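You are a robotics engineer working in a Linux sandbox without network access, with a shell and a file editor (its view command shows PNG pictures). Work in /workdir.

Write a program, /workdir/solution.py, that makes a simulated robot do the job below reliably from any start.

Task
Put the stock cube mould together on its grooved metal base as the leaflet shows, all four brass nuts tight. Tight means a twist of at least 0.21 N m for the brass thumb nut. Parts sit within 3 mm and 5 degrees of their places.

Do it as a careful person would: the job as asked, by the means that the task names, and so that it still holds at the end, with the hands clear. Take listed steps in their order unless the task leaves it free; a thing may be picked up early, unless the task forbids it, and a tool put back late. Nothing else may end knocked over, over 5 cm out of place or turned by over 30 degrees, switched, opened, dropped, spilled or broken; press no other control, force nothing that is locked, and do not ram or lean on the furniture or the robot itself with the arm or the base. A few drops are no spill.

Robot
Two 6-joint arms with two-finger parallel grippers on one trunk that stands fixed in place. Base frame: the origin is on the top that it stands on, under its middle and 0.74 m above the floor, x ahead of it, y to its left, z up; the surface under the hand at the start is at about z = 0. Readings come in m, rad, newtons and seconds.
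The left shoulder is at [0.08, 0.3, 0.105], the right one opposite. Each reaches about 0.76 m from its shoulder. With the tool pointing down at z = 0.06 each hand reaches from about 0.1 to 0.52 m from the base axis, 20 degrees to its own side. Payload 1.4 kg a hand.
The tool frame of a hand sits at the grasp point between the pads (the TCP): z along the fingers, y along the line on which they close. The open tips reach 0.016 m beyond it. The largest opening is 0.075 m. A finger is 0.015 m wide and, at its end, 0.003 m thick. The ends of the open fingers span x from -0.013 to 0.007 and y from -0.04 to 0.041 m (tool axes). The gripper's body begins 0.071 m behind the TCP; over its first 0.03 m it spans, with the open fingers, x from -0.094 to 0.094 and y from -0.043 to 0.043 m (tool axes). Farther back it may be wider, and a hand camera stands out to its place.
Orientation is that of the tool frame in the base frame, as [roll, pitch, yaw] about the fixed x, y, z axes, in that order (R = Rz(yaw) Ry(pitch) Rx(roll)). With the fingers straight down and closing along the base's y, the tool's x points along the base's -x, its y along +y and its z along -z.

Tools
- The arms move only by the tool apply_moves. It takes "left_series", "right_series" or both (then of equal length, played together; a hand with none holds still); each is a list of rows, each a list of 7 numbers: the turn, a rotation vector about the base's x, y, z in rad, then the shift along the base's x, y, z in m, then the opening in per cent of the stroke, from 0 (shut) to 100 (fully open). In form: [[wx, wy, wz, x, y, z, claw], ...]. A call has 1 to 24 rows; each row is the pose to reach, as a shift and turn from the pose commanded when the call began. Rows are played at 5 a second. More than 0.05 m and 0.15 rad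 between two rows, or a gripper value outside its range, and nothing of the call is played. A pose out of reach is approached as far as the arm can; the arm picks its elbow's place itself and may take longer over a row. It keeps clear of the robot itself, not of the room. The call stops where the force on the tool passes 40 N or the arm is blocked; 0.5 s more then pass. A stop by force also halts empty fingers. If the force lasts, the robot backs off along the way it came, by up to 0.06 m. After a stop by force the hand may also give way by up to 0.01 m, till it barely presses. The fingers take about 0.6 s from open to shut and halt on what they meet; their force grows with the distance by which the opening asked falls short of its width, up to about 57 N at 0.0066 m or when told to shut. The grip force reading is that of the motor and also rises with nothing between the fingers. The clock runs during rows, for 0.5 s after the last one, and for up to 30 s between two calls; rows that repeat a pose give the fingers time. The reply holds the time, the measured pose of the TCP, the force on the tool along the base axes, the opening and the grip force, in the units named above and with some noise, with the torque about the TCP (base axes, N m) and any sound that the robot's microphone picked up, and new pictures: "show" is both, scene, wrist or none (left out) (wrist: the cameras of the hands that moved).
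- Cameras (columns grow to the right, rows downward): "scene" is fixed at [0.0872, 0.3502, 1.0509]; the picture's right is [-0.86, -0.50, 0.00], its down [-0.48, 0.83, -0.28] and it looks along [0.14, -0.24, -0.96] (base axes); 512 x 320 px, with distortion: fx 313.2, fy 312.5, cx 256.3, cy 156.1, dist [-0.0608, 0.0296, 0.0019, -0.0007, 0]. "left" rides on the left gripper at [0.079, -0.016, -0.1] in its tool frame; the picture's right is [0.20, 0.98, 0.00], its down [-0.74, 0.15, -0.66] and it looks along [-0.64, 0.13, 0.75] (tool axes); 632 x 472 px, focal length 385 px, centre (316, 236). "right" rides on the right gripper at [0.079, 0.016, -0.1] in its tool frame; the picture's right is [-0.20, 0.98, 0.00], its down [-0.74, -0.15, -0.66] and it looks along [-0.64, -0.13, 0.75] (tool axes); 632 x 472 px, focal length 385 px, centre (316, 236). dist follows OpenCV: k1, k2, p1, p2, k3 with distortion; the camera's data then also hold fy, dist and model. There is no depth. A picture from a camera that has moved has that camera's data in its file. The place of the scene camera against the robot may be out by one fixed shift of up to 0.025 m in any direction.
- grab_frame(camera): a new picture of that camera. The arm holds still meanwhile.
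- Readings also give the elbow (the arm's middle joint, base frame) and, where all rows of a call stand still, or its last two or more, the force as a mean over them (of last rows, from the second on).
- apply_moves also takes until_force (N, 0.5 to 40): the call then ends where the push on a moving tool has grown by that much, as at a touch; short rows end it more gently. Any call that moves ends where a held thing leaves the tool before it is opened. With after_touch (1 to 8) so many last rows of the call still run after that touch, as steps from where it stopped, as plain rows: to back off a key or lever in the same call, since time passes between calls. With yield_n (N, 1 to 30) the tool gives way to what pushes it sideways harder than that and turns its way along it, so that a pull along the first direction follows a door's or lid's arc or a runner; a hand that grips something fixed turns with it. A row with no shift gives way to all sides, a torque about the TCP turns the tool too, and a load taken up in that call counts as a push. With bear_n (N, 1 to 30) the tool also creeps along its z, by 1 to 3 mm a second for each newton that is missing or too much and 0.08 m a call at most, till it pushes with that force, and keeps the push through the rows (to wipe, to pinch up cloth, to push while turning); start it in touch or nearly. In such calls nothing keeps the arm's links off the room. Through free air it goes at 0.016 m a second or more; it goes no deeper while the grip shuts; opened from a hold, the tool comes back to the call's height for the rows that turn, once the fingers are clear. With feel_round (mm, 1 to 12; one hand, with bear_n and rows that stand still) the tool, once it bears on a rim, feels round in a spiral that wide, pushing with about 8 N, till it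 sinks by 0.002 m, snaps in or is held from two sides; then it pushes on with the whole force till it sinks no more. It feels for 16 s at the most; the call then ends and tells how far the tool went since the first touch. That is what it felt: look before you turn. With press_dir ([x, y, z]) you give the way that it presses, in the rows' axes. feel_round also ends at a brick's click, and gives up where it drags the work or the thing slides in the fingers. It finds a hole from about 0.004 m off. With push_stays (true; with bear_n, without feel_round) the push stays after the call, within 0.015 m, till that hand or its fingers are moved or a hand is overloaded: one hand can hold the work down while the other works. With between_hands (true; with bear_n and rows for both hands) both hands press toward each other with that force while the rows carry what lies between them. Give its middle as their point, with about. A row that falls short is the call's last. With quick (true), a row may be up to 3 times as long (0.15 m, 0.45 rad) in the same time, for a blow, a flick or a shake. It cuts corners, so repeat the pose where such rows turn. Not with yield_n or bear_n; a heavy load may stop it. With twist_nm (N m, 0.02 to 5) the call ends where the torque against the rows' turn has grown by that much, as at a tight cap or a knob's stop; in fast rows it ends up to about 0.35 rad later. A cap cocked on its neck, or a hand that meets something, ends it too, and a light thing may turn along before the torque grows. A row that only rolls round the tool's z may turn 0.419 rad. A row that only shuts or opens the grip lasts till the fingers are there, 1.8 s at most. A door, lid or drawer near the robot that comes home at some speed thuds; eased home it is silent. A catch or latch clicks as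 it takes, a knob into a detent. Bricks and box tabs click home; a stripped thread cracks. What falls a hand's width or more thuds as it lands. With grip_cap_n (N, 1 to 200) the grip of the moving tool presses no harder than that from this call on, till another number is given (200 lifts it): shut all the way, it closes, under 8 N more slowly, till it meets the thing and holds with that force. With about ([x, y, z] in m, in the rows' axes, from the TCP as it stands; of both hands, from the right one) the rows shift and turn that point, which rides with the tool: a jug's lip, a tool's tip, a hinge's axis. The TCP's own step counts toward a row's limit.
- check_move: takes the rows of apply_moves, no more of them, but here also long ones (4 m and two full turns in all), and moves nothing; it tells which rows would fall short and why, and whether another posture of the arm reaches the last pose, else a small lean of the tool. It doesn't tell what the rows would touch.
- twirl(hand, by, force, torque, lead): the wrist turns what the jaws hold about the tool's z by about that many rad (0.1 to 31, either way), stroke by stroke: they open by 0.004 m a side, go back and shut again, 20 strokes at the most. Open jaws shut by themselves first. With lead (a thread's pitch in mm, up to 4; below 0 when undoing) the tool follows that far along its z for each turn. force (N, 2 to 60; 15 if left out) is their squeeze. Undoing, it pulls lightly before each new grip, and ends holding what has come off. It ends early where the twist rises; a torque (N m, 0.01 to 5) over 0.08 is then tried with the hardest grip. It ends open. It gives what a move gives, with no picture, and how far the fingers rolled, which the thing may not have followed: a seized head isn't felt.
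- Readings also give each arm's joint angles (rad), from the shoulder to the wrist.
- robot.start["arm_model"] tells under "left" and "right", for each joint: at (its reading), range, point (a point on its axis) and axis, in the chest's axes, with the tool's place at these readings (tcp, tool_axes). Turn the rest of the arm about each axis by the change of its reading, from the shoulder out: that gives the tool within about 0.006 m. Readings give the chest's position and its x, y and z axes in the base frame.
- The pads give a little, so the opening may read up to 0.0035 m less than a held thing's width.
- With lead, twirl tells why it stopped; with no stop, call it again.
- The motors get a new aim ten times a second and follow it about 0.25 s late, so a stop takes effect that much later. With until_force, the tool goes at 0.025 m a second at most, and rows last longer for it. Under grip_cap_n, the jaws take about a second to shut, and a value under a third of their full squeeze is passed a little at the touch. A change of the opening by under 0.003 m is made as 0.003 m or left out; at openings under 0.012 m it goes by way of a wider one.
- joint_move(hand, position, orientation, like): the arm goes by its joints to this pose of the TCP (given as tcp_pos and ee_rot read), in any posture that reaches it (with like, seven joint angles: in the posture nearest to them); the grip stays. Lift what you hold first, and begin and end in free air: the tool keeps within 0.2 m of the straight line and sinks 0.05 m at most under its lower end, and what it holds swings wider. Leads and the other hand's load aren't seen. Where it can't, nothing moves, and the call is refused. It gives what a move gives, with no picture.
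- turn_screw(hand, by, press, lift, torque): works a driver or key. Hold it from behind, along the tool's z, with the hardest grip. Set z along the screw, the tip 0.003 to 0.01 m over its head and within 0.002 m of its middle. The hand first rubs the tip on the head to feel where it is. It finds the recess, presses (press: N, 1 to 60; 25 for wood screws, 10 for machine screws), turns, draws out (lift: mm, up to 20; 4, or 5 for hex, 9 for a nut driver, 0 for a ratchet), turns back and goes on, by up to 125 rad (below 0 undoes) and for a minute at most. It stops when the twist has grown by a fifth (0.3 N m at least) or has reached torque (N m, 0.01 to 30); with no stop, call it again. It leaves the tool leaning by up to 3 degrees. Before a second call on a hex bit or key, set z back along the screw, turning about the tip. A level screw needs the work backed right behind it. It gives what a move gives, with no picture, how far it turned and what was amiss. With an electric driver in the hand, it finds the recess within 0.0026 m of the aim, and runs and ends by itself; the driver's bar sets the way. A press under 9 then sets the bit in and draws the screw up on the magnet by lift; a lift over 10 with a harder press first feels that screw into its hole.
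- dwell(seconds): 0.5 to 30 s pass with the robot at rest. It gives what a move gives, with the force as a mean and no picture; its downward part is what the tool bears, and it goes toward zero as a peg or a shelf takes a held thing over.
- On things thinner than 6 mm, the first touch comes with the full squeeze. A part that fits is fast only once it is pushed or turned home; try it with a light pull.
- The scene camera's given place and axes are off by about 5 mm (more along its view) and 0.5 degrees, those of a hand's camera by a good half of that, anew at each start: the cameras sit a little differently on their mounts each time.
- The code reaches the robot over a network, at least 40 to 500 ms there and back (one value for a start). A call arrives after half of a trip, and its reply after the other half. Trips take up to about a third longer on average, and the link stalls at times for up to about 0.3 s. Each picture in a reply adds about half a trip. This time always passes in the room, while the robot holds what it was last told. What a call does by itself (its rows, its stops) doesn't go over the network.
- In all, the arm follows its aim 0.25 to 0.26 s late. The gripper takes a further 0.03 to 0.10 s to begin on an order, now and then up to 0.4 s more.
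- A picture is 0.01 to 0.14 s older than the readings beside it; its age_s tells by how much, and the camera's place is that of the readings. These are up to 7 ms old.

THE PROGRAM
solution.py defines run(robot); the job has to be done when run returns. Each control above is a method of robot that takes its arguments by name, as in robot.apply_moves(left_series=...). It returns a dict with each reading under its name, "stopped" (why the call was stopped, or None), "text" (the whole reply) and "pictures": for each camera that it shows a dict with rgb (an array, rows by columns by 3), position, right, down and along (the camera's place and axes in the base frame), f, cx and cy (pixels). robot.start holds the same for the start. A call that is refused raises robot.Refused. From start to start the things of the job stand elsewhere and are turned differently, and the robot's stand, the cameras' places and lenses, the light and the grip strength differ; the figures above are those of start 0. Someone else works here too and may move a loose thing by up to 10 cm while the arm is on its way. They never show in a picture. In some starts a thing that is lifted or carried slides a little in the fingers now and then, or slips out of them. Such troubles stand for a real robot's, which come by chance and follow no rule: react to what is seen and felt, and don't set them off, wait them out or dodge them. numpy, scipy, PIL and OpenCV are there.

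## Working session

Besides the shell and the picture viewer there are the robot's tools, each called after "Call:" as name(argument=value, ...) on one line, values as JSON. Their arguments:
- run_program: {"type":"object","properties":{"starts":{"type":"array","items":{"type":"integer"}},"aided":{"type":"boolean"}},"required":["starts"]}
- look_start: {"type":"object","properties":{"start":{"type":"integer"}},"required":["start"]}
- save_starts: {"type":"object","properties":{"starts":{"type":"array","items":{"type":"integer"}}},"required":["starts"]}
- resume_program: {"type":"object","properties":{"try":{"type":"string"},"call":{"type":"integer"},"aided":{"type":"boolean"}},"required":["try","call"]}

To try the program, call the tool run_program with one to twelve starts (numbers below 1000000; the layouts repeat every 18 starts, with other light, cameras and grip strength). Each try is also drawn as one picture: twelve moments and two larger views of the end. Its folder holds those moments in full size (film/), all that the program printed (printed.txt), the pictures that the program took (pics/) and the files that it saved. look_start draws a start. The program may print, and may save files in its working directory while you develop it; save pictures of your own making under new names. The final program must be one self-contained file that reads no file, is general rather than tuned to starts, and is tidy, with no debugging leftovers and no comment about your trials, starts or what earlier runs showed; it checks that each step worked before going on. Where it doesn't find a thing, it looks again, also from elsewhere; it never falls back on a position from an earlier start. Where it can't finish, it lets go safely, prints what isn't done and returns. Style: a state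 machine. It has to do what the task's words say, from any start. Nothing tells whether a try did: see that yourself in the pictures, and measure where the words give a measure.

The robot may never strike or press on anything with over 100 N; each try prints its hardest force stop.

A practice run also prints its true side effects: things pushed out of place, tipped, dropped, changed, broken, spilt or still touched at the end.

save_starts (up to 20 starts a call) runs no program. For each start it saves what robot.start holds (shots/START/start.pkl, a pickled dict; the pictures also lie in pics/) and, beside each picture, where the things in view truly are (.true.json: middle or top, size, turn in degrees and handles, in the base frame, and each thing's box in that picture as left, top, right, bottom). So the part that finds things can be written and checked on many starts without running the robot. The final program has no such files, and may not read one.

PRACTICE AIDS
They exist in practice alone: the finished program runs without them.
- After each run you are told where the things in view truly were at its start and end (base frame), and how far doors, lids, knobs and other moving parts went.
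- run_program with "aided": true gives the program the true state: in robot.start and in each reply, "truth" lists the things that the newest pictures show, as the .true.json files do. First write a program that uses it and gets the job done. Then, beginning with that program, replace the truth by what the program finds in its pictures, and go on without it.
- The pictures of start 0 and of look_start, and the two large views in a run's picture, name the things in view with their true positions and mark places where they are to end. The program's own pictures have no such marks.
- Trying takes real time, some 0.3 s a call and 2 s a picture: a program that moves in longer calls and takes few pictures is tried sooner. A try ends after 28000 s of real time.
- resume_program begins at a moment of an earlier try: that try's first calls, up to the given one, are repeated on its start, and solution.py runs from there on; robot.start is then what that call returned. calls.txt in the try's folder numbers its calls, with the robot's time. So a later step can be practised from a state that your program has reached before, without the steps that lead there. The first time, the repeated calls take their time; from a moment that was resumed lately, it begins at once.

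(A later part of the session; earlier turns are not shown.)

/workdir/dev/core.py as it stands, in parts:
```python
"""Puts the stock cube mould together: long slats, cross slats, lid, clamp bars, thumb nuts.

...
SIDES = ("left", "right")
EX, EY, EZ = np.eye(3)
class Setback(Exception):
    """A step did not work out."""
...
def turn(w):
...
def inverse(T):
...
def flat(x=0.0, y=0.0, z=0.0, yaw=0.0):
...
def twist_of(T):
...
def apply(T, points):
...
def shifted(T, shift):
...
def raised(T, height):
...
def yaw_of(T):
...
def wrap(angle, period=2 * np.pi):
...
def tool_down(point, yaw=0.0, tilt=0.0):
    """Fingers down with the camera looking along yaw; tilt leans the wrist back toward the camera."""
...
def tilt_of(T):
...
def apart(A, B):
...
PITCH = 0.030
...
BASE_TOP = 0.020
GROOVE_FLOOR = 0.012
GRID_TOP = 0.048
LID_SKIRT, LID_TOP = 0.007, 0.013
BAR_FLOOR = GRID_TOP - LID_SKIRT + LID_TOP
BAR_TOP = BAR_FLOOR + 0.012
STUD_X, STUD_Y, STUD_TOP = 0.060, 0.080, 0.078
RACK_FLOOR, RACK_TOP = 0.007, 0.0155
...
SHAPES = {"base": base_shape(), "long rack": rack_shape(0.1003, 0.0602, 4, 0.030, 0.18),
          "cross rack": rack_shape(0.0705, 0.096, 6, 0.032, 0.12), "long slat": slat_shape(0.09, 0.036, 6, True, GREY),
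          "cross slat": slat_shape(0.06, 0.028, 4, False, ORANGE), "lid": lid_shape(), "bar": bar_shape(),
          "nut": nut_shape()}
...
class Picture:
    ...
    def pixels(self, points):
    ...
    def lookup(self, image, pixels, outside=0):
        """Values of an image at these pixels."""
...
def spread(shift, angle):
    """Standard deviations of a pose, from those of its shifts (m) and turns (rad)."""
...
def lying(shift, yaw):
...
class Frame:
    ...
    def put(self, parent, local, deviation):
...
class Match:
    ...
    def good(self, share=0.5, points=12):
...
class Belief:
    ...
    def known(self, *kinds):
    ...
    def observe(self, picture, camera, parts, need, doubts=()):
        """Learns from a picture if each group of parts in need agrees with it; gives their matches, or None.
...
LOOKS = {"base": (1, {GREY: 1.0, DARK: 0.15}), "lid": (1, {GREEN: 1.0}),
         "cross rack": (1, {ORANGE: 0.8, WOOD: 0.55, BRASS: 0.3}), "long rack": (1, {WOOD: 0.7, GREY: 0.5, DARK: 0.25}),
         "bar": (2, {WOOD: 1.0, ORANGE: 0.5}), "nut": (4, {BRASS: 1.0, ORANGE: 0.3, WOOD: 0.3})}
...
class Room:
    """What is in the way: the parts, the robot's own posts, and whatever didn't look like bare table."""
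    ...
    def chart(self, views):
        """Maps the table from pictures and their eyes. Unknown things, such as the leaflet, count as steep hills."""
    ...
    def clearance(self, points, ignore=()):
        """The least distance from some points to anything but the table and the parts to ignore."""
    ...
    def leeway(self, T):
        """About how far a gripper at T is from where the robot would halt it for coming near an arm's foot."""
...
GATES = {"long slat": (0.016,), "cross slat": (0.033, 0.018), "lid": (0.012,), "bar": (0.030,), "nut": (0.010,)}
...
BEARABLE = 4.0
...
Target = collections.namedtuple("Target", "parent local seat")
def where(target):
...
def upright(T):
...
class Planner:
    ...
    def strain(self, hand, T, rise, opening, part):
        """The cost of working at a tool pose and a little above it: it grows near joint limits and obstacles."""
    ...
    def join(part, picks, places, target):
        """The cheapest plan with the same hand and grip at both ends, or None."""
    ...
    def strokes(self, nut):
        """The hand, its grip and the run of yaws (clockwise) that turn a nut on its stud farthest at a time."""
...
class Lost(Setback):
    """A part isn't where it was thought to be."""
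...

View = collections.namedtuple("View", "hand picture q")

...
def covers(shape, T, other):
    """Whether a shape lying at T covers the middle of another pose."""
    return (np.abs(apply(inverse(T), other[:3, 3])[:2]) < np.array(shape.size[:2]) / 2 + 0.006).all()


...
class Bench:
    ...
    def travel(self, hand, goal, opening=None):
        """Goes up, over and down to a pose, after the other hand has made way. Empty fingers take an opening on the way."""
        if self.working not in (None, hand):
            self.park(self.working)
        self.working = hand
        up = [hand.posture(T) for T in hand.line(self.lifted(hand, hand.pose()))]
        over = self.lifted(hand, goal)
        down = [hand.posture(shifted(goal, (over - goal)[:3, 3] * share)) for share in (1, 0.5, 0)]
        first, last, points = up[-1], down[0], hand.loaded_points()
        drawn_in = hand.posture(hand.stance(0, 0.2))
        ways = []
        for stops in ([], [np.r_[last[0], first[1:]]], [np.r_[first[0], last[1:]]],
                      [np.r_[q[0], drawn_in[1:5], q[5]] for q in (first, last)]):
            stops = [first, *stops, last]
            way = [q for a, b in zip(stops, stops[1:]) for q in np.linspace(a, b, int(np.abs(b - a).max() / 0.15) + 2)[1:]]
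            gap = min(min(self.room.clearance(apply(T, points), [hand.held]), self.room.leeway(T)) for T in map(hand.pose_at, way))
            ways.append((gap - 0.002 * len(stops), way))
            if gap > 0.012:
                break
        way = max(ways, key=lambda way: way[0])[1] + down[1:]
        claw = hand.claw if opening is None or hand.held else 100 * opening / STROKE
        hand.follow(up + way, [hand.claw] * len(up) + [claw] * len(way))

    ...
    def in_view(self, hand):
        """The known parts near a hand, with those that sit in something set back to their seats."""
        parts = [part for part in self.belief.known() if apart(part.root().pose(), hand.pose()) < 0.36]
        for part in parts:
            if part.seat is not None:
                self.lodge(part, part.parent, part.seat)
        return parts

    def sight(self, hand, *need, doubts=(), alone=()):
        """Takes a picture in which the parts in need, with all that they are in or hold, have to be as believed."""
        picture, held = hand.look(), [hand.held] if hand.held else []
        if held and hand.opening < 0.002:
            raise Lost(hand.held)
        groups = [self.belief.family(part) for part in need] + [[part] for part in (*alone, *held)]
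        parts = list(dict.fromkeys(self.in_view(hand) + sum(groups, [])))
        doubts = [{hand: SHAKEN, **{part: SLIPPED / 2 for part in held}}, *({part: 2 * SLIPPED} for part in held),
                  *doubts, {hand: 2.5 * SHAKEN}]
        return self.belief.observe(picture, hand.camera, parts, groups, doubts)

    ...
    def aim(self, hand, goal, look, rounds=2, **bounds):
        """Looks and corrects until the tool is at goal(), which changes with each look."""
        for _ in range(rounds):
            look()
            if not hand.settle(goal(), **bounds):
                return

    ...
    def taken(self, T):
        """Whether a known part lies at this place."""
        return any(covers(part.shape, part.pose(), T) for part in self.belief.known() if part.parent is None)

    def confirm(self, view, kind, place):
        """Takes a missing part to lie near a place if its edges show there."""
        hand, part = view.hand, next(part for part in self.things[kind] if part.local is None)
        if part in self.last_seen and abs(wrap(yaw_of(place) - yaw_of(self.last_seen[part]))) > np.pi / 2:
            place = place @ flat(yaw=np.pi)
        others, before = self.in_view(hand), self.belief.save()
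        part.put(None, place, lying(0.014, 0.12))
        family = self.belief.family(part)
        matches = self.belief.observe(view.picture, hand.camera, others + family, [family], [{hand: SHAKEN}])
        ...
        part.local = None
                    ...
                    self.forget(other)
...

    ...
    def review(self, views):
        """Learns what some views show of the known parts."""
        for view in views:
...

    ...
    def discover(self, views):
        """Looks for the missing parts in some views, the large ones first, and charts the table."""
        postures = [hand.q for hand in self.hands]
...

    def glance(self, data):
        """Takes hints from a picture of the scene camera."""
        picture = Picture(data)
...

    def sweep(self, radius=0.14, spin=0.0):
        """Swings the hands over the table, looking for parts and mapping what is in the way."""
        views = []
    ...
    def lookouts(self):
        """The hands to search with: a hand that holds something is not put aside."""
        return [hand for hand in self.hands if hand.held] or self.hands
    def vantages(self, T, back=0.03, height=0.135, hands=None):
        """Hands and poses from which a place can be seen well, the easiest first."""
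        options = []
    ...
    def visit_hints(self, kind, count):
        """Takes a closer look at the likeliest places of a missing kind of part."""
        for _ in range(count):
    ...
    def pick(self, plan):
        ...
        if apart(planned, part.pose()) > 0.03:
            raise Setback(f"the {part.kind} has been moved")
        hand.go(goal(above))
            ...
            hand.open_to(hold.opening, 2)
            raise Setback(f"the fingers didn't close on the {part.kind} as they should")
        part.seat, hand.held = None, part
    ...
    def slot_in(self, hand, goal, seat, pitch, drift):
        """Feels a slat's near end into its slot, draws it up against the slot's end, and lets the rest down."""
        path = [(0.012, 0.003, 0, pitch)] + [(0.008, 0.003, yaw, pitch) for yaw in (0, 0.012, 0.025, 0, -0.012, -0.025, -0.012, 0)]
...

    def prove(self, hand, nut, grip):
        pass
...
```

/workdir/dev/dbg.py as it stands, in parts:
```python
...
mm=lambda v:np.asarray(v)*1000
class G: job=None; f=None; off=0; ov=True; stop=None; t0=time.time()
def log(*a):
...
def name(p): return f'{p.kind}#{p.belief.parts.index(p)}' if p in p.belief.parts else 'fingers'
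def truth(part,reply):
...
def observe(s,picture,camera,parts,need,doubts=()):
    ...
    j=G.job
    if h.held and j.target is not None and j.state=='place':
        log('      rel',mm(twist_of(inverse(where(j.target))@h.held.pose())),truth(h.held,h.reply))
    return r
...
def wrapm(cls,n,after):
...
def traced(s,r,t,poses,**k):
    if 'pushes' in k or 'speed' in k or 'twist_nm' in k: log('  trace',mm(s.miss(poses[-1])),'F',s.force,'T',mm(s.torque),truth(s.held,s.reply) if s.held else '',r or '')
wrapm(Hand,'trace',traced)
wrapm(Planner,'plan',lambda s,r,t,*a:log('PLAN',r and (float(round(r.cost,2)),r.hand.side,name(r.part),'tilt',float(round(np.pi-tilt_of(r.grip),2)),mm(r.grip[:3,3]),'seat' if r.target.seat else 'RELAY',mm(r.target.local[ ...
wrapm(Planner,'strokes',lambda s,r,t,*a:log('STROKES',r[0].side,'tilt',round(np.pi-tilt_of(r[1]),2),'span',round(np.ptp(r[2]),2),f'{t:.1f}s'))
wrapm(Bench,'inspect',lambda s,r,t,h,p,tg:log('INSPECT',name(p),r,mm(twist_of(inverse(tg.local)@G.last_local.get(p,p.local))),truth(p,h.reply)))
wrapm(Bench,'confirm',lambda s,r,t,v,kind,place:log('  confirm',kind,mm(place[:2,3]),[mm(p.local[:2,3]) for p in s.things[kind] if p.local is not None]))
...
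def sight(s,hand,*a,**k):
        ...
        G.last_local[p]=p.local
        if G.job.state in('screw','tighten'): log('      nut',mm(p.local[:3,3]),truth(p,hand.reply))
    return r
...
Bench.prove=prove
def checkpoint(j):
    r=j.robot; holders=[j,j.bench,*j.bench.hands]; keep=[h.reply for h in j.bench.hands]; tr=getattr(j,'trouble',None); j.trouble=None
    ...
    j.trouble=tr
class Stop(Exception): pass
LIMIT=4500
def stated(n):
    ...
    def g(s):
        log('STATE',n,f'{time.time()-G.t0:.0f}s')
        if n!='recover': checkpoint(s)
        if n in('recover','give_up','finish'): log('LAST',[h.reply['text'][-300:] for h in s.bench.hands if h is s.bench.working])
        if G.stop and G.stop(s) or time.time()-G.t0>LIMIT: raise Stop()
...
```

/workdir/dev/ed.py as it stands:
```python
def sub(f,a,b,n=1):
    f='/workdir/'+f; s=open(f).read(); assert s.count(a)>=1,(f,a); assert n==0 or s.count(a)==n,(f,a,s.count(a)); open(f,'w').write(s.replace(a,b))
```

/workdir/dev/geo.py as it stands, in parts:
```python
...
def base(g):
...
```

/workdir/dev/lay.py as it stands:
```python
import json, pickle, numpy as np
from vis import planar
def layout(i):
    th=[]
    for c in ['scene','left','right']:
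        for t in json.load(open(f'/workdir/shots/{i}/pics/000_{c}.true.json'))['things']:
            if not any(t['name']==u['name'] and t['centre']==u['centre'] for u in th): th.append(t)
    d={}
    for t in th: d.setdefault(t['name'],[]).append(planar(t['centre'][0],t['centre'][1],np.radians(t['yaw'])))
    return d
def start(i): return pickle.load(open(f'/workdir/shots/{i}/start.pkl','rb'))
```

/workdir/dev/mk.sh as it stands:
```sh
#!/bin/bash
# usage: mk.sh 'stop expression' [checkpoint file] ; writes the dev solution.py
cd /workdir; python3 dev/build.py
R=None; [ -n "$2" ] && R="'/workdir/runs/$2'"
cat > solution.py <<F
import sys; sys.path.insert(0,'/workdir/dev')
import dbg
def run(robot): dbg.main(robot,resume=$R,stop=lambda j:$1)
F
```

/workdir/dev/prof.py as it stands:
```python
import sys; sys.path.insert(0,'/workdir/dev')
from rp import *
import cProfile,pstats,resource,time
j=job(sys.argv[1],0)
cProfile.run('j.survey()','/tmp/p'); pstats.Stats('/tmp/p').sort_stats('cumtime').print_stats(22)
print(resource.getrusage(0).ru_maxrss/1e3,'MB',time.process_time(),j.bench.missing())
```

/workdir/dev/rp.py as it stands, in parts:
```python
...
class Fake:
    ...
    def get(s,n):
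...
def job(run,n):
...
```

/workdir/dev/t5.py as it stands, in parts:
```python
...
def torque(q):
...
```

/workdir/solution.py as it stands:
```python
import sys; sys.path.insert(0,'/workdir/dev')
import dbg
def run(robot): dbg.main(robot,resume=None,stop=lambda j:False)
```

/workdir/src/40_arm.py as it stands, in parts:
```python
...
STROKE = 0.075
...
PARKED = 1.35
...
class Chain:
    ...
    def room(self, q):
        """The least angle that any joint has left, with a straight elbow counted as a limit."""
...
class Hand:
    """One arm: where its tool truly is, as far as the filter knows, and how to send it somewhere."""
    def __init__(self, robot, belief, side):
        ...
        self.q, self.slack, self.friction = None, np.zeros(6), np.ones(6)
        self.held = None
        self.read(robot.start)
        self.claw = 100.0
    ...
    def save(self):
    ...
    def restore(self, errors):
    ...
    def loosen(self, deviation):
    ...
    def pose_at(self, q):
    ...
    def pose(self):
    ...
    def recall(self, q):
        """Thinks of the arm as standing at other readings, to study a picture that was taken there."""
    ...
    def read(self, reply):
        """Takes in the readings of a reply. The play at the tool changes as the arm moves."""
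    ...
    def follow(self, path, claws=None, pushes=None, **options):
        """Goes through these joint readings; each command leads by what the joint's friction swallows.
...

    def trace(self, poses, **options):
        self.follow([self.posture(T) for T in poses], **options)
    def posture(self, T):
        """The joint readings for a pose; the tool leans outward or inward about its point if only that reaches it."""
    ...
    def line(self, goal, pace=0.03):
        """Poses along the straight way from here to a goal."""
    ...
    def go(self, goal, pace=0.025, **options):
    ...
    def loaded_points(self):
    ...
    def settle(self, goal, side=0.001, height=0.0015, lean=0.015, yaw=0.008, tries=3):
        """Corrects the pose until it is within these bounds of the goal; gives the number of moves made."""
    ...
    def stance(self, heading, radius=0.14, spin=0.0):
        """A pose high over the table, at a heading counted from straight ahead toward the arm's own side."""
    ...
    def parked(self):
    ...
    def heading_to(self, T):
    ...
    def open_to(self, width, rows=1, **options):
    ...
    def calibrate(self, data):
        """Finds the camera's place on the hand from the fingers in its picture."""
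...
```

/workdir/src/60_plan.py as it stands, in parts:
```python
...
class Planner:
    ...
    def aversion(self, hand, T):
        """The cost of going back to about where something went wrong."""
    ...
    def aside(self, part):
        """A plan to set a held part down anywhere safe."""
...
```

```bash
cd /workdir; cat > src/70_bench.py <<'E'


# ----------------------------------------------------------------------------------------------
# The bench: moving about, keeping an eye on the parts, finding and gripping them
# ----------------------------------------------------------------------------------------------

CARRY_HEIGHT = 0.108
SHAKEN = spread(0.003, 0.01)
SLIPPED = spread((0.004, 0.0005, 0.004), (0.01, 0.1, 0.02))

View = collections.namedtuple("View", "hand picture q")


def eye_of(view):
    return view.hand.pose_at(view.q) @ view.hand.camera.local


def covers(shape, T, other):
    """Whether a shape lying at T covers the middle of another pose."""
    return (np.abs(apply(inverse(T), other[:3, 3])[:2]) < np.array(shape.size[:2]) / 2 + 0.006).all()


def play_in_seat(kind):
    if kind.endswith("slat"):
        return spread((0.0005, 0.0005, 0.0001), (0.015, 0.001, 0.003))
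    if kind == "nut":
        return spread((0.0003, 0.0003, 0.001), 0.005)
    return spread((0.001, 0.001, 0.0004), (0.005, 0.005, 0.008))


def lodge(part, parent, local):
    part.seat = local
    part.put(parent, local, play_in_seat(part.kind))


class Bench:
    def __init__(self, robot):
        self.robot, self.belief = robot, Belief()
        self.hands = [Hand(robot, self.belief, side) for side in SIDES]
        self.room = Room(self.belief, self.hands)
        self.planner = Planner(self.belief, self.hands, self.room)
        self.things = {kind: [self.belief.part(kind) for _ in range(count)] for kind, (count, _) in LOOKS.items()}
        self.base = self.things["base"][0]
        for size in ("long", "cross"):
            rack = self.things[size + " rack"][0]
            for y in rack.shape.slots:
                lodge(self.belief.part(size + " slat"), rack, flat(0, y, RACK_FLOOR))
        self.hints, self.last_seen, self.working = {kind: [] for kind in SHAPES}, {}, None

    # Moving about

    @staticmethod
    def headroom(hand, T):
        """How far a hand at T has to rise for it and its load to clear all parts."""
        return max(0.0, CARRY_HEIGHT - apply(T, hand.loaded_points())[:, 2].min())

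    def lifted(self, hand, T):
        out = (T[:3, 3] - hand.chain.foot) * (1, 1, 0)
        return shifted(T, EZ * self.headroom(hand, T) + out * max(0.0, 0.14 / np.linalg.norm(out) - 1))

    def travel(self, hand, goal, opening=None):
        """Goes up, over and down to a pose, after the other hand has made way. Empty fingers take an opening on the way."""
        if self.working not in (None, hand):
            self.park(self.working)
        self.working = hand
        up = [hand.posture(T) for T in hand.line(self.lifted(hand, hand.pose()))]
        over = self.lifted(hand, goal)
        down = [hand.posture(shifted(goal, (over - goal)[:3, 3] * share)) for share in (1, 0.5, 0)]
        first, last, points = up[-1], down[0], hand.loaded_points()
        drawn_in = hand.posture(hand.stance(0, 0.2))
        ways = []
        for stops in ([], [np.r_[last[0], first[1:]]], [np.r_[first[0], last[1:]]],
                      [np.r_[q[0], drawn_in[1:5], q[5]] for q in (first, last)]):
            stops = [first, *stops, last]
            way = [q for a, b in zip(stops, stops[1:]) for q in np.linspace(a, b, int(np.abs(b - a).max() / 0.15) + 2)[1:]]
            gap = min(min(self.room.clearance(apply(T, points), [hand.held]), self.room.leeway(T)) for T in map(hand.pose_at, way))
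            ways.append((gap - 0.002 * len(stops), way))
            if gap > 0.012:
                break
        way = max(ways, key=lambda way: way[0])[1] + down[1:]
        claw = hand.claw if opening is None or hand.held else 100 * opening / STROKE
        hand.follow(up + way, [hand.claw] * len(up) + [claw] * len(way))

    def park(self, hand):
        self.travel(hand, hand.parked())
        self.working = None

    def rise(self, hand):
        """Draws a hand straight up out of the work."""
        if (height := min(0.04, self.headroom(hand, hand.pose()))) > 0.005:
            hand.go(raised(hand.pose(), height), 0.012)

    def retreat(self, hand):
        """Gets a hand clear after a mishap. It keeps only a part that it truly carries."""
        if hand.held:
            hand.open_to(0, 3)
            if hand.opening < 0.002:
                self.forget(hand.held)
                hand.held = None
        if hand.held is None and hand.claw == 0:
            hand.relax()
            hand.open_to(hand.opening + 0.014, 2, grip_cap_n=200)
        self.rise(hand)

    # Keeping an eye on the parts

    def in_view(self, hand):
        """The known parts near a hand, with those that sit in something set back to their seats."""
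        parts = [part for part in self.belief.known() if apart(part.root().pose(), hand.pose()) < 0.36]
        for part in parts:
            if part.seat is not None:
                lodge(part, part.parent, part.seat)
        return parts

    def sight(self, hand, *need, doubts=(), alone=(), may_hide=None):
        """Takes a picture in which the parts in need, with all that they are in or hold, have to be as believed."""
        picture, held = hand.look(), [hand.held] if hand.held else []
        if held and hand.opening < 0.002:
            raise Lost(hand.held)
        groups = [self.belief.family(part) for part in need] + [[part] for part in (*alone, *held)]
        parts = list(dict.fromkeys(self.in_view(hand) + sum(groups, [])))
        doubts = [{hand: SHAKEN, **{part: SLIPPED / 2 for part in held}}, *({part: 2 * SLIPPED} for part in held),
                  *doubts, {hand: 2.5 * SHAKEN}]
        return self.belief.observe(picture, hand.camera, parts, groups, doubts, may_hide)

    def watch(self, hand, part, may_hide=None):
        """Looks at the held part, if any, and at a part that someone may have moved, if any."""
        root = part and part.root()
        if part and self.sight(hand, part, alone={part} - {root}, doubts=[{root: lying(0.012, 0.15)}], may_hide=may_hide):
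            return
        if hand.held and not self.sight(hand):
            raise Lost(hand.held)
        if part:
            raise Lost(part if part is not root and self.sight(hand, root) else root)

    @staticmethod
    def aim(hand, goal, look, rounds=2, **bounds):
        """Looks and corrects until the tool is at goal(), which changes with each look."""
        for _ in range(rounds):
            look()
            if not hand.settle(goal(), **bounds):
                return

    # Finding parts

    def missing(self):
        return [kind for kind, things in self.things.items() if any(part.local is None for part in things)]

    def forget(self, part):
        self.last_seen[part] = part.pose()
        self.hints[part.kind] = [(0.7, flat(*part.pose()[:2, 3], 0, yaw_of(part.pose())))]
        part.parent = part.local = part.seat = None

    def taken(self, T):
        """Whether a known part lies at this place."""
        return any(covers(part.shape, part.pose(), T) for part in self.belief.known() if part.parent is None)

    def sightings(self, picture, eye, kind):
        added = {part.shape.colour: 0.7 for part in self.belief.family(self.things[kind][0])} if kind == "base" else {}
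        return sightings(picture, eye, kind, {**added, **LOOKS[kind][1]})

    def confirm(self, view, kind, place):
        """Takes a missing part to lie near a place if its edges show there."""
        hand, part = view.hand, next(part for part in self.things[kind] if part.local is None)
        yaws = (0.0, np.pi) if part in self.last_seen and len(self.belief.family(part)) > 1 else (0.0,)
        others, before, results = self.in_view(hand), self.belief.save(), []
        for yaw in yaws:
            part.put(None, place @ flat(yaw=yaw), lying(0.014, 0.12))
            family = self.belief.family(part)
            matches = self.belief.observe(view.picture, hand.camera, others + family, [family], [{hand: SHAKEN}])
            found, doubt, after = part.local, self.belief.doubt(part, hand.camera), self.belief.save()
            self.belief.restore(before)
            if matches and matches[0].good(0.62, 40) and doubt[:2].max() < 0.004 and not self.taken(found):
                results.append((matches[0].edges, after))
        if results:
            self.belief.restore(max(results, key=lambda result: result[0])[1])
            for other in self.belief.known("bar", "nut"):
                if other is not part and other.parent is None and covers(part.shape, part.local, other.pose()):
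                    self.forget(other)

    @staticmethod
    def view(hand):
        return View(hand, hand.look(), hand.q)

    def review(self, views):
        """Learns what some views show of the known parts."""
        for view in views:
            view.hand.recall(view.q)
            if known := self.in_view(view.hand):
                self.belief.observe(view.picture, view.hand.camera, known, [known], [{view.hand: SHAKEN}])

    def seek(self, view, kind, fresh):
        """Tries the hints for a kind of part that a view's fresh sightings bear out."""
        view.hand.recall(view.q)
        self.hints[kind] += fresh
        tried = []
        for _, place in sorted(self.hints[kind], key=lambda hint: -hint[0]):
            outline = apply(inverse(eye_of(view)) @ place, SHAPES[kind].outline())
            shown = view.picture.lookup(view.picture.free, view.picture.pixels(outline)).mean() > 0.65
            backed = any(apart(place, T) < 0.05 and merit > 0.55 for merit, T in fresh)
            repeated = any(apart(place, T) < 0.02 and abs(wrap(yaw_of(place) - yaw_of(T), np.pi)) < 0.2 for T in tried)
            if kind in self.missing() and shown and backed and not repeated and not self.taken(place) and len(tried) < 4:
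                tried.append(place)
                self.confirm(view, kind, place)

    def discover(self, views):
        """Looks for the missing parts in some views, the large ones first, and charts the table."""
        postures = [hand.q for hand in self.hands]
        self.review(views)
        for kind in self.missing():
            seen = [(view, fresh) for view in views if (fresh := self.sightings(view.picture, eye_of(view), kind))]
            for view, fresh in sorted(seen, key=lambda pair: -pair[1][0][0]):
                if kind in self.missing():
                    self.seek(view, kind, fresh)
            if len(views) > 1 and kind not in self.missing():
                self.review([view for view, _ in seen])
        self.room.chart([(view.picture, eye_of(view)) for view in views])
        for hand, q in zip(self.hands, postures):
            hand.recall(q)

    def glance(self, data):
        """Takes hints from a picture of the scene camera."""
        picture = Picture(data)
        for kind in self.missing():
            self.hints[kind] += self.sightings(picture, picture.place, kind)

    def sweep(self, radius=0.14, spin=0.0):
        """Swings the hands over the table, looking for parts and mapping what is in the way."""
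        views = []
        for hand in self.lookouts():
            for heading in np.linspace(-1.25 if radius < 0.16 else -0.8, PARKED if radius < 0.16 else 0.7, 7):
                with contextlib.suppress(OutOfReach):
                    self.travel(hand, hand.stance(heading, radius, spin * hand.outward), STROKE)
                    views.append(self.view(hand))
        self.discover(views)

    def lookouts(self):
        """The hands to search with: a hand that holds something is not put aside."""
        return [hand for hand in self.hands if hand.held] or self.hands

    def vantages(self, T, back=0.03, height=0.135, hands=None):
        """Hands and poses from which a place can be seen well, the easiest first."""
        options = []
        for hand in hands or self.lookouts():
            for spin, tilt in itertools.product((0, -0.8, 0.8, -1.6, 1.6), (0, 0.2, 0.4)):
                yaw = hand.heading_to(T) + spin
                view = self.lifted(hand, tool_down(flat(*T[:2, 3], height, yaw)[:3] @ (-back - 0.2 * tilt, 0, 0, 1), yaw, tilt))
                cost = self.planner.strain(hand, view, 0, STROKE, hand.held) + tilt + 0.3 * abs(spin)
                if cost < BEARABLE:
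                    options.append((cost + self.planner.aversion(hand, view), hand, view))
        return [option[1:] for option in sorted(options, key=lambda option: option[0])]

    def visit_hints(self, kind, count):
        """Takes a closer look at the likeliest places of a missing kind of part."""
        for _ in range(count):
            hints = [hint for hint in self.hints[kind] if not self.taken(hint[1])]
            if kind not in self.missing() or not hints:
                return
            place = max(hints, key=lambda hint: hint[0])[1]
            for hand, view in self.vantages(place, 0.03 + SHAPES[kind].size[0] / 5)[:1]:
                with contextlib.suppress(OutOfReach):
                    self.travel(hand, view, STROKE)
                self.discover([self.view(hand)])
            self.hints[kind] = [hint for hint in self.hints[kind] if apart(hint[1], place) > 0.03]

    # Gripping

    def pick(self, plan):
        hand, part, grip = plan.hand, plan.part, plan.grip
        above = apply(inverse(grip.tips), part.shape.outline())[:, 2].max() + 0.009

        def goal(height=0.0):
            return raised(upright(part.pose()) @ flat(yaw=plan.spin) @ grip.tool, height)

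        def look():
            self.watch(hand, part)

        planned = part.pose()
        self.travel(hand, goal(0.06), grip.opening)
        look()
        if apart(planned, part.pose()) > 0.03:
            raise Setback(f"the {part.kind} has been moved")
        hand.go(goal(above))
        self.aim(hand, lambda: goal(above), look, side=0.002, height=0.003, lean=0.03, yaw=0.03)
        hand.go(goal())
        self.aim(hand, goal, look, side=0.0015, height=0.002, lean=0.025, yaw=0.025)
        hand.open_to(0, 2)
        if abs(hand.opening - grip.width) > 0.003:
            hand.open_to(grip.opening, 2)
            raise Setback(f"the fingers didn't close on the {part.kind} as they should")
        part.seat, hand.held, hand.grip = None, part, grip
        part.put(hand, inverse(hand.pose()) @ upright(part.pose()) @ flat(yaw=plan.spin),
                 spread((0.0008, 0.0015, 0.0008), (0.025, 0.015, 0.025)))
E
cat > src/74_fit.py <<'E'


# ----------------------------------------------------------------------------------------------
# Putting a held part into its place
# ----------------------------------------------------------------------------------------------

# How high over its seat a part may seem to be and still be home: about half of what it stands out when caught.
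HOME = {"long slat": 0.0035, "cross slat": 0.0035, "lid": 0.0035, "bar": 0.007, "nut": 0.003}


def astray(part, T):
    """How far a part's underside is off a pose at most: sideways, and upward."""
    outline = part.shape.outline()
    outline = outline[outline[:, 2] == 0]
    off = apply(inverse(T) @ part.pose(), outline) - outline
    return np.abs(off[:, :2]).max(), off[:, 2].max()


class Fitting:
    def __init__(self, bench, plan):
        self.bench, self.hand, self.part, self.target = bench, plan.hand, plan.part, plan.target
        self.gate = GATES[self.part.kind] if self.target.seat else 0.016
        self.slotted = self.part.kind == "long slat" or self.part.kind == "cross slat" and not self.target.seat
        self.pitch = 0.004 / (self.part.shape.size[0] / 2)

    def goal(self, z, x=0.0, y=0.0, yaw=0.0, pitch=0.0):
        """The tool pose that has the part this far off its target."""
        return where(self.target) @ flat(x, y, z, yaw) @ pose(turn(-EY * pitch), 0) @ inverse(self.part.local)

    def height(self):
        return astray(self.part, where(self.target))[1]

    def interlocked(self):
        """Whether a cross slat is so deep in the long slats that it could drag them out with it."""
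        if self.part.kind != "cross slat" or not self.target.seat or self.target.parent.local is None:
            return False
        sideways, upward = astray(self.part, where(self.target))
        return sideways < 0.012 and upward < 0.0125

    def look(self):
        self.bench.watch(self.hand, self.target.parent, may_hide=self.target.parent if self.part.kind == "lid" else None)

    def carry(self):
        """Lifts the part and brings it over its target. The lid hides the base, so that is first seen from two sides."""
        bench, hand = self.bench, self.hand
        bench.rise(hand)
        bench.watch(hand, None)
        if self.part.kind == "lid" and self.target.seat:
            for spin in (0.9, -0.9):
                bench.travel(hand, shifted(self.goal(0.05), turn(EZ * (spin + yaw_of(self.goal(0)))) @ (-0.07, 0, 0)))
                bench.watch(hand, self.target.parent)
        bench.travel(hand, self.goal(self.gate + 0.03))
        self.look()

    def fit(self):
        hand, drift = self.hand, 0.0
        if self.target.parent is None:
            hand.go(self.goal(self.gate))
            hand.go(self.goal(-0.002), 0.005, touch=True)
            return
        ready = (self.gate, 0.003, 0, 0, self.pitch) if self.slotted else (self.gate,)
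        for attempt in range(4):
            if not self.interlocked():
                hand.go(self.goal(*ready))
                self.bench.aim(hand, lambda: self.goal(*ready), self.look, 3, side=0.001, height=0.0015 if self.slotted else 0.0025)
            elif attempt > 1:
                break
            if self.slotted:
                self.slot_in(drift)
            else:
                self.ease_in(0.5 + 0.5 * attempt)
            self.look()
            if self.height() < HOME[self.part.kind]:
                if self.part.kind == "lid" and apart(self.part.pose(), where(self.target)) > 0.0009:
                    self.bench.aim(hand, lambda: self.goal(0.002), self.look, 3, side=0.0006, height=0.001, lean=0.01)
                return
            drift = np.clip(drift + 0.7 * (inverse(where(self.target)) @ self.part.pose())[1, 3], -0.003, 0.003)
        raise Setback(f"the {self.part.kind} doesn't go home")

    def slot_in(self, drift):
        """Feels a slat's near end into its slot, draws it up against the slot's end, and lets the rest down."""
        pitch = self.pitch
        path = [(0.012, 0.003, 0, pitch)] + [(0.008, 0.003, yaw, pitch) for yaw in (0, 0.012, 0.025, 0, -0.012, -0.025, -0.012, 0)]
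        pushes = [(0, 0, 0)] * 2 + [(0, 0, -1)] * 7
        path += [(0.006, 0, 0, pitch), (0.005, 0, 0, 0.8 * pitch), (0.004, 0, 0, 0.4 * pitch)]
        pushes += [(-1.5, 0, -1), (-2.5, 0, -1), (-2.5, 0, -1)]
        for k, yaw in enumerate((0, 0.012, 0, -0.012, 0, 0.015, 0, -0.015, 0, 0)):
            path.append((max(0.0, 0.003 - 0.001 * k), 0, yaw, 0))
            pushes.append((-2.0 * (k < 5), 0, -2))
        poses = [self.goal(z, x, -drift, yaw, slope) for z, x, yaw, slope in path]
        self.hand.trace(poses, pushes=np.array(pushes) @ where(self.target)[:3, :3].T, touch=True)

    def ease_in(self, sway):
        """Lets the part down in short steps that steer it back over its seat, and wriggles it where it catches."""
        hand, catches = self.hand, 0
        if self.height() > self.gate - 0.003:
            hand.go(self.goal(self.gate - 0.004))
            hand.settle(self.goal((inverse(where(self.target)) @ self.part.pose())[2, 3]), side=0.0012, height=0.002, tries=2)
        for count in range(1, 16):
            before = self.height()
            hand.trace([self.goal(max(before - drop, -0.001)) for drop in (0.0025, 0.005)], touch=True)
            if self.height() < 0.0015:
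                return
            caught = self.height() > before - 0.0012
            if caught or count % 3 == 2:
                self.look()
            if caught:
                if catches == 3 or catches and self.height() < HOME[self.part.kind]:
                    return
                catches += 1
                self.wriggle(sway + 0.5 * catches)

    def wriggle(self, sway):
        """Presses the part down lightly while it sways round its place; a slat between notches only sways lengthwise."""
        height, angles = self.height(), np.arange(20) * np.pi / 4
        across = not (self.part.kind == "cross slat" and height < 0.022)
        size = np.interp(angles, (0, 2 * np.pi, 3.5 * np.pi, angles[-1]), (0.4, 1, 1, 0))
        heights = np.interp(angles, (0, 3 * np.pi), (height, max(0.0, height - 0.004)))
        rounds = np.c_[np.cos(angles), across * np.sin(angles), across * np.sin(1.5 * angles)] * size[:, None]
        poses = [self.goal(z, *offset) for z, offset in zip(heights, rounds * (0.0015, 0.0015, 0.012))]
        self.hand.trace(poses, pushes=(rounds * (sway, sway, 0) - EZ) @ where(self.target)[:3, :3].T, touch=True)

    def release(self):
        hand, part, target = self.hand, self.part, self.target
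        hand.relax()
        local = inverse(target.parent.pose()) @ part.pose() if target.seat and self.height() > HOME[part.kind] else target.local
        hand.open_to(hand.grip.opening, 2)
        hand.held = None
        part.put(target.parent, local, spread((0.0015, 0.0015, 0.002), (0.03, 0.02, 0.015)) if target.parent else lying(0.004, 0.04))
        hand.go(raised(hand.pose(), 0.035), 0.012)

    def inspect(self):
        """Makes sure that the part sits in its target after it was let go."""
        bench, hand, part, target = self.bench, self.hand, self.part, self.target
        if part.kind == "lid":
            for _, view in bench.vantages(part.pose(), 0.13, hands=[hand])[:1]:
                bench.travel(hand, view)
        doubt = spread((0.003, 0.003, 0.007), (0.08, 0.05, 0.03)) if target.parent else lying(0.01, 0.1)
        if not bench.sight(hand, part, alone=[part], doubts=[{part: doubt}]):
            raise Lost(part)
        if target.parent:
            sideways, upward = astray(part, where(target))
            if sideways > 0.004 or upward > HOME[part.kind]:
                raise Setback(f"the {part.kind} isn't home")
            lodge(part, target.parent, target.local)
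E
cat > src/76_screw.py <<'E'


# ----------------------------------------------------------------------------------------------
# Turning a nut on its stud
# ----------------------------------------------------------------------------------------------

NUT_START = STUD_TOP - 0.005
# Twists as the wrist reads them (N m), which is about 0.1 more than the nut bears.
SNUG, FIRM, TIGHT = 0.2, 0.3, 0.42


class Screwing:
    def __init__(self, bench, nut):
        self.bench, self.nut = bench, nut
        self.hand, self.grip, self.yaws = bench.planner.strokes(nut)

    def goal(self, yaw, height=0.0):
        return raised(flat(*self.nut.pose()[:3, 3], yaw) @ self.grip.tool, height)

    def look(self):
        nut = self.nut
        if not self.bench.sight(self.hand, nut, alone=[nut], doubts=[{nut: spread((0, 0, 0.003), 0)}]):
            self.bench.watch(self.hand, nut)
        nut.seat = flat(*nut.seat[:2, 3], np.clip(nut.local[2, 3], BAR_TOP, NUT_START))

    def approach(self):
        middle = np.median(self.yaws)
        self.bench.travel(self.hand, self.goal(middle, 0.025), self.grip.opening)
        self.look()
        self.hand.go(self.goal(middle))

    def wind_up(self):
        """Swings the open fingers back to where a stroke begins, and centres them on the nut."""
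        hand, yaws = self.hand, self.yaws
        now = wrap(yaw_of(hand.pose() @ inverse(self.grip.tool)) - yaws.mean()) + yaws.mean()
        hand.trace([self.goal(yaw) for yaw in yaws[yaws >= min(now, yaws[0])][::3][::-1]], speed=3)
        self.bench.aim(hand, lambda: self.goal(yaws[0]), self.look, side=0.0025, height=0.002, lean=0.03, yaw=0.1)

    def let_go(self):
        self.hand.relax()
        self.hand.open_to(self.grip.opening, 2, grip_cap_n=200)

    def run_down(self):
        """Spins the nut down to just over its bar, with a light grip."""
        self.approach()
        for _ in range(int(70 / np.ptp(self.yaws))):
            self.wind_up()
            if self.nut.seat[2, 3] < BAR_TOP + 0.0013:
                return
            self.hand.open_to(0, 3, grip_cap_n=25)
            self.hand.trace([self.goal(yaw) for yaw in self.yaws[::-3][::-1]], speed=3, touch=True)
            self.let_go()
        raise Setback("the nut doesn't run down")

    def twist(self):
        hand = self.hand
        return (hand.torque + np.cross(hand.pose()[:3, 3] - self.nut.pose()[:3, 3], hand.force))[2]

    def tighten(self):
        """Turns the nut on with the hardest grip, a bit at a time, until it holds against the resting wrist.

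        Weak fingers slip before the twist reads tight; then a long run of firm readings will do.
        """
        self.approach()
        firm = 0
        for _ in range(int(32 / np.ptp(self.yaws))):
            self.wind_up()
            self.hand.open_to(0, 3, grip_cap_n=200)
            yaws, count = self.yaws[1:], 2
            while len(yaws):
                self.hand.trace([self.goal(yaw) for yaw in yaws[:count]], touch=True)
                twist = self.twist()
                firm += twist > FIRM
                if twist > TIGHT or firm > 8:
                    self.let_go()
                    return
                yaws, count = yaws[count:], 3 if firm or twist > SNUG else 8
            self.let_go()
        raise Setback("the nut doesn't get tight")
E
cat > src/80_job.py <<'E'


# ----------------------------------------------------------------------------------------------
# The job
# ----------------------------------------------------------------------------------------------

STUDS = [(x, y) for x in (-STUD_X, STUD_X) for y in (-STUD_Y, STUD_Y)]
# The leaflet's steps, each with its seats on the base.
LEAFLET = {"long slat": [flat(0, (k - 1.5) * PITCH, GROOVE_FLOOR) for k in range(4)],
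           "cross slat": [flat((k - 2.5) * PITCH, 0, BASE_TOP, np.pi / 2) for k in range(6)],
           "lid": [flat(0, 0, GRID_TOP - LID_SKIRT)],
           "bar": [flat(x, 0, BAR_FLOOR, np.pi / 2) for x in (-STUD_X, STUD_X)],
           "nut": [flat(x, y, NUT_START) for x, y in STUDS]}
# Sweeps of the hands (radius and spin), each of which shows the table from another side.
SWEEPS = ((0.22, 0.0), (0.2, -1.4), (0.14, 0.0), (0.2, 1.4))
PATIENCE = 10
# Where the machine goes on to when one of its last states fails.
WAY_OUT = {"give_up": "set_down", "set_down": "clear", "clear": "report"}


class Job:
    """The state machine. Each state is a method that gives the name of the next one."""

    def __init__(self, robot):
        self.robot, self.bench = robot, Bench(robot)
        self.state, self.plan, self.fitting, self.wanted, self.trouble = "survey", None, None, None, None
        self.detours, self.sweeps = 0, 0
        self.rounds = collections.Counter()

    def run(self):
        while self.state:
            try:
                self.state = getattr(self, self.state)()
            except (Setback, self.robot.Refused) as trouble:
                print(f"{self.state}: {trouble}")
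                self.trouble, self.detours = trouble, self.detours + 1
                self.state = WAY_OUT.get(self.state, "give_up" if self.detours > PATIENCE else "recover")

    def seated(self, kind):
        return [part for part in self.bench.belief.parts if part.kind == kind and part.parent is self.bench.base and part.seat is not None]

    def open_seats(self, kind):
        return [Target(self.bench.base, seat, True) for seat in LEAFLET[kind]
                if all(apart(seat, part.seat) > 0.01 for part in self.seated(kind))]

    def survey(self):
        for hand in self.bench.hands:
            hand.calibrate(self.robot.start["pictures"][hand.side])
        self.bench.glance(self.robot.start["pictures"]["scene"])
        self.bench.sweep()
        for kind in self.bench.missing():
            self.bench.visit_hints(kind, 3)
        return "choose"

    def choose(self):
        bench = self.bench
        held = bench.working and bench.working.held
        kind = next((kind for kind in LEAFLET if self.open_seats(kind)), None)
        parts = [held] if held else [part for part in bench.belief.known(kind) if part not in self.seated(kind)]
        if bench.base.local is None or kind and not parts:
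            self.wanted = "base" if bench.base.local is None else kind.replace("slat", "rack")
            return "search"
        if kind is None:
            return "screw"
        seats = sorted(self.open_seats(kind), key=lambda seat: -apart(where(seat), parts[0].root().pose()))
        begun = [(part, seat) for part in parts for seat in seats if apart(part.pose(), where(seat)) < 0.014]
        if begun:
            parts, seats = [begun[0][0]], [begun[0][1]]
        if held and held.kind != kind:
            self.plan = bench.planner.aside(held)
        else:
            self.plan = bench.planner.plan(parts, seats[:1] if kind.endswith("slat") else seats)
        if self.plan is None:
            raise Setback(f"no way was found to bring a {kind} to its place")
        self.fitting = Fitting(bench, self.plan)
        return "carry" if held else "pick"

    def search(self):
        bench = self.bench
        if bench.working and not bench.working.held:
            bench.park(bench.working)
        bench.glance(self.robot.grab_frame(camera="scene")["pictures"]["scene"])
        if self.wanted not in bench.missing():
            return "give_up"
        bench.visit_hints(self.wanted, 3)
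        if self.wanted in bench.missing():
            self.sweeps += 1
            bench.sweep(*SWEEPS[(self.sweeps - 1) % len(SWEEPS)])
            bench.visit_hints(self.wanted, 3)
        if self.wanted in bench.missing():
            raise Setback(f"a {self.wanted} is still missing")
        return "choose"

    def pick(self):
        self.bench.pick(self.plan)
        return "carry"

    def carry(self):
        if not self.fitting.interlocked():
            self.fitting.carry()
        return "fit"

    def fit(self):
        self.fitting.fit()
        return "release"

    def release(self):
        self.fitting.release()
        return "inspect"

    def inspect(self):
        self.fitting.inspect()
        if self.plan.target.seat:
            return "progress"
        self.detours += 1
        return "give_up" if self.detours > PATIENCE else "choose"

    def screw(self):
        """Goes round the nuts three times: to run them down, to tighten them, and to make sure that they stayed tight."""
        nut = min(self.seated("nut"), key=lambda nut: (self.rounds[nut], apart(nut.pose(), self.bench.working.pose())))
        if self.rounds[nut] == 3:
            return "clear"
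        if self.rounds[nut] == 0:
            Screwing(self.bench, nut).run_down()
        else:
            Screwing(self.bench, nut).tighten()
        self.rounds[nut] += 1
        return "progress"

    def progress(self):
        self.detours = 0
        self.bench.planner.mishaps.clear()
        return "choose"

    def recover(self):
        bench, hand = self.bench, self.bench.working
        if hand:
            bench.planner.mishaps.append((hand, hand.pose()))
            if hand.held and self.fitting.interlocked():
                return "release"
        if isinstance(self.trouble, Lost) and self.trouble.part.parent in bench.hands:
            self.trouble.part.loosen(2 * SLIPPED)
        elif isinstance(self.trouble, Lost):
            bench.forget(self.trouble.part)
        if hand:
            bench.retreat(hand)
        return "choose"

    def give_up(self):
        """Puts a part that is still held into a rack or onto the table."""
        bench, hand = self.bench, self.bench.working
        if hand and hand.held and not self.fitting.interlocked():
            bench.retreat(hand)
            plan = hand.held and bench.planner.aside(hand.held)
            if not plan:
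                return "set_down"
            self.fitting = Fitting(bench, plan)
            self.fitting.carry()
            self.fitting.fit()
        if hand and hand.held:
            self.fitting.release()
        return "clear"

    def set_down(self):
        """Lowers a part that couldn't be put away until it touches something."""
        hand = self.bench.working
        if hand.held:
            hand.go(raised(hand.pose(), -apply(hand.pose(), hand.loaded_points())[:, 2].min()), 0.005, until_force=6)
        return "clear"

    def clear(self):
        if hand := self.bench.working:
            hand.held = None
            self.bench.retreat(hand)
            self.bench.park(hand)
        return "report"

    def report(self):
        undone = [f"{len(self.open_seats(kind))} x {kind} not in place" for kind in LEAFLET if self.open_seats(kind)]
        if loose := sum(self.rounds[nut] < 2 for nut in self.bench.things["nut"]):
            undone.append(f"{loose} x nut not tight")
        print("Not done: " + ", ".join(undone) if undone else "The mould is together and its four nuts are tight.")


def run(robot):
    Job(robot).run()
E
cat > /tmp/e.py <<'E'
import sys; sys.path.insert(0,'/workdir/dev')
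from ed import sub
sub('src/40_arm.py','''        self.held = None
''','''        self.held = self.grip = None
''')
sub('src/40_arm.py','''    def trace(self, poses, **options):''','''    def relax(self):
        """Takes back whatever push the arm has built up."""
        self.follow([self.q], touch=True)

    def trace(self, poses, **options):''')
s=open('/workdir/dev/dbg.py').read()
a=s.index('def prove('); b=s.index('def checkpoint'); s=s[:a]+s[b:]
open('/workdir/dev/dbg.py','w').write(s)
sub('dev/dbg.py',"""    if h.held and j.target is not None and j.state=='place':
        log('      rel',mm(twist_of(inverse(where(j.target))@h.held.pose())),truth(h.held,h.reply))""","""    if r:
        poor=[f'{name(p)}:{m.points:.0f}:{m.edges:.2f}' for p,m in s.matches.items() if m.points>25 and m.edges<0.6]
        if poor: log('      POOR',*poor)
    if h.held and j.fitting is not None and j.state in('carry','fit'):
        log('      rel',mm(twist_of(inverse(where(j.fitting.target))@h.held.pose())),truth(h.held,h.reply))""")
sub('dev/dbg.py',"if 'pushes' in k or 'speed' in k or 'twist_nm' in k: log('  trace',","if 'pushes' in k or 'speed' in k or k.get('touch'): log('  trace' if 'pushes' in k else '  step',")
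sub('dev/dbg.py',"'tilt',float(round(np.pi-tilt_of(r.grip),2)),mm(r.grip[:3,3])","'tilt',float(round(r.grip.tilt,2)),mm(r.grip.tips[:3,3])")
sub('dev/dbg.py',"round(np.pi-tilt_of(r[1]),2)","round(r[1].tilt,2)")
sub('dev/dbg.py',"wrapm(Bench,'inspect',lambda s,r,t,h,p,tg:log('INSPECT',name(p),r,mm(twist_of(inverse(tg.local)@G.last_local.get(p,p.local))),truth(p,h.reply)))","""wrapm(Fitting,'inspect',lambda s,r,t:log('INSPECT',name(s.part),mm(twist_of(inverse(s.target.local)@G.last_local.get(s.part,s.part.local))),truth(s.part,s.hand.reply)))
wrapm(Screwing,'twist',lambda s,r,t:log('  TWIST',s.nut.belief.parts.index(s.nut),G.job.rounds[s.nut],round(1000*r),round(1000*s.hand.torque[2])))""")
sub('dev/dbg.py',"if G.job.state in('screw','tighten')","if G.job.state=='screw'")
sub('dev/dbg.py',"if n!='recover': checkpoint(s)","if n not in('recover','progress'): checkpoint(s)")
sub('dev/dbg.py',"('recover','give_up','finish')","('recover','give_up')")
sub('dev/dbg.py','LIMIT=4500','LIMIT=6600')
sub('dev/dbg.py','class Stop(Exception): pass','''_retreat=Bench.retreat
def retreat(s,hand):
    part=hand.held; _retreat(s,hand)
    if part and not hand.held:
        log('DROPPED',name(part),mm(s.last_seen[part][:3,3])); print('dropped',part.kind)
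        for h,v in s.vantages(s.last_seen[part],0.06,hands=[hand])[:3]:
            s.travel(h,v,STROKE); s.review([s.view(h)])
Bench.retreat=retreat
class Stop(Exception): pass''')
E
python3 /tmp/e.py; dev/mk.sh False; OMP_NUM_THREADS=1 python3 dev/prof.py 020_start9 | cut -c1-130 | sed -n '1,14p;$p'; cat dev/sv.py; python3 -m pyflakes dev/core.py
```

```text
Sun Jan  3 12:00:20 2027    /tmp/p

         2307553 function calls (2305225 primitive calls) in 24.946 seconds

   Ordered by: cumulative time
   List reduced from 427 to 22 due to restriction <22>

   ncalls  tottime  percall  cumtime  percall filename:lineno(function)
        1    0.000    0.000   24.947   24.947 {built-in method builtins.exec}
        1    0.000    0.000   24.946   24.946 <string>:1(<module>)
        1    0.003    0.003   24.946   24.946 /workdir/dev/core.py:2013(survey)
        1    0.000    0.000   22.542   22.542 /workdir/dev/core.py:1677(sweep)
        1    0.001    0.001   22.126   22.126 /workdir/dev/core.py:1656(discover)
       90    0.002    0.000   14.099    0.157 /workdir/dev/core.py:1608(sightings)
334.98 MB 25.466336442 []
from rp import *
import sys,time
from lay import layout
names={'base':'mould base','lid':'mould lid','bar':'clamp bar','nut':'brass thumb nut','long slat':'long slat','cross slat':'cross slat'}
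def survey(run):
    F=Fake('/workdir/runs/'+run,0); j=Job(F); b=j.bench; views=[]; tr={}
    for h in b.hands: h.calibrate(F.start['pictures'][h.side])
    b.glance(F.start['pictures']['scene'])
    for n in range(0,34):
        if n not in F.L or len(views)==14: break
        e=F.L[n]
        for t in e[3].get('truth') or []: tr.setdefault(t['name'],set()).add(tuple(t['centre'][:2]))
        if n==0: continue
        h=b.hands['right_series' in e[2]]; F.n=n-1
        if e[2].get('show'): views.append(b.view(h))
        else: h.read(e[3])
    b.discover(views); return j,tr
if __name__=='__main__':
  for run in sys.argv[1:]:
    t=time.time(); j,tr=survey(run); b=j.bench
    e={k:[round(1000*min(np.linalg.norm(p.pose()[:2,3]-c) for c in tr[v])) for p in b.belief.known(k)] for k,v in names.items()}
    print(run,f'{time.time()-t:.0f}s',e,b.missing(),[(k,[mm(T[:2,3]).tolist() for m,T in sorted(b.hints[k],key=lambda h:-h[0]) if not b.taken(T)][:2]) for k in b.missing()])
    for o in [j,j.bench,*j.bench.hands]: o.robot=None
    for h in b.hands: h.reply=None
    pickle.dump(j,open(f'/tmp/sv_{run}.pkl','wb'))
python3.13: No module named pyflakes
```

```bash
cd /workdir; cat > /tmp/e.py <<'E'
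import sys; sys.path.insert(0,'/workdir/dev')
from ed import sub
sub('src/74_fit.py','upward < 0.0125','upward < 0.02')
sub('src/80_job.py','apart(nut.pose(), self.bench.working.pose())','nut.pose()[1, 3]')
E
python3 /tmp/e.py; dev/mk.sh False; cd dev; export OMP_NUM_THREADS=1; (python3 sv.py 019_start0 019_start1 019_start3 020_start2 020_start4 020_start5 > /tmp/a.txt 2>&1 &  python3 sv.py 020_start6 020_start7 020_start8 020_start9 020_start11 020_start12 > /tmp/b.txt 2>&1; wait); cat /tmp/a.txt /tmp/b.txt | cut -c1-260
```

```text
019_start0 27s {'base': [6], 'lid': [9], 'bar': [12, 9], 'nut': [243, 179, 8, 8], 'long slat': [2, 2, 1, 0], 'cross slat': [6, 5, 5, 5, 6, 6]} [] []
019_start1 22s {'base': [4], 'lid': [6], 'bar': [5, 6], 'nut': [4, 7, 4], 'long slat': [6, 5, 5, 4], 'cross slat': [7, 7, 7, 6, 5, 6]} ['nut'] [('nut', [[484.0, 16.000000000000014], [484.0, 32.00000000000003]])]
019_start3 23s {'base': [5], 'lid': [5], 'bar': [4, 5], 'nut': [4, 5, 72, 5], 'long slat': [3, 3, 3, 3], 'cross slat': [3, 3, 3, 3, 3, 2]} [] []
020_start2 23s {'base': [11], 'lid': [9], 'bar': [7, 9], 'nut': [128, 60, 9, 9], 'long slat': [13, 13, 13, 13], 'cross slat': []} ['cross rack'] [('cross rack', [[522.0, 298.00000000000006], [482.0, 306.00000000000006]])]
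020_start4 22s {'base': [2], 'lid': [4], 'bar': [5, 5], 'nut': [3, 4, 177, 7], 'long slat': [0, 0, 1, 1], 'cross slat': []} ['cross rack'] [('cross rack', [[458.0, 170.00000000000003], [442.00000000000006, 186.00000000000006]])]
020_start5 28s {'base': [2], 'lid': [3], 'bar': [2, 3], 'nut': [237, 1, 266, 5], 'long slat': [6, 6, 6, 6], 'cross slat': [5, 6, 6, 7, 7, 7]} [] []
020_start6 20s {'base': [5], 'lid': [6], 'bar': [6, 6], 'nut': [221, 6, 6, 104], 'long slat': [5, 5, 6, 6], 'cross slat': [7, 7, 7, 7, 7, 6]} [] []
020_start7 23s {'base': [5], 'lid': [6], 'bar': [4, 26], 'nut': [3, 4, 4, 109], 'long slat': [4, 4, 4, 3], 'cross slat': [33, 34, 34, 35, 35, 36]} [] []
020_start8 22s {'base': [10], 'lid': [9], 'bar': [9, 10], 'nut': [10, 137, 9, 102], 'long slat': [9, 10, 10, 10], 'cross slat': []} ['cross rack'] [('cross rack', [[402.0, 322.00000000000006], [418.00000000000006, 330.00000000000006]])]
020_start9 22s {'base': [6], 'lid': [8], 'bar': [9, 8], 'nut': [159, 8, 89, 8], 'long slat': [3, 4, 4, 3], 'cross slat': [6, 6, 6, 6, 6, 5]} [] []
020_start11 20s {'base': [4], 'lid': [2], 'bar': [1, 1], 'nut': [3, 3, 306, 369], 'long slat': [4, 5, 5, 5], 'cross slat': []} ['cross rack'] [('cross rack', [[450.00000000000006, 370.0000000000001], [482.0, 354.0000000000001]])]
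020_start12 24s {'base': [3], 'lid': [4], 'bar': [5, 4], 'nut': [128, 1, 2, 114], 'long slat': [3, 3, 3, 3], 'cross slat': []} ['cross rack'] [('cross rack', [[458.0, 306.00000000000006], [458.0, 225.99999999999997]])]
```

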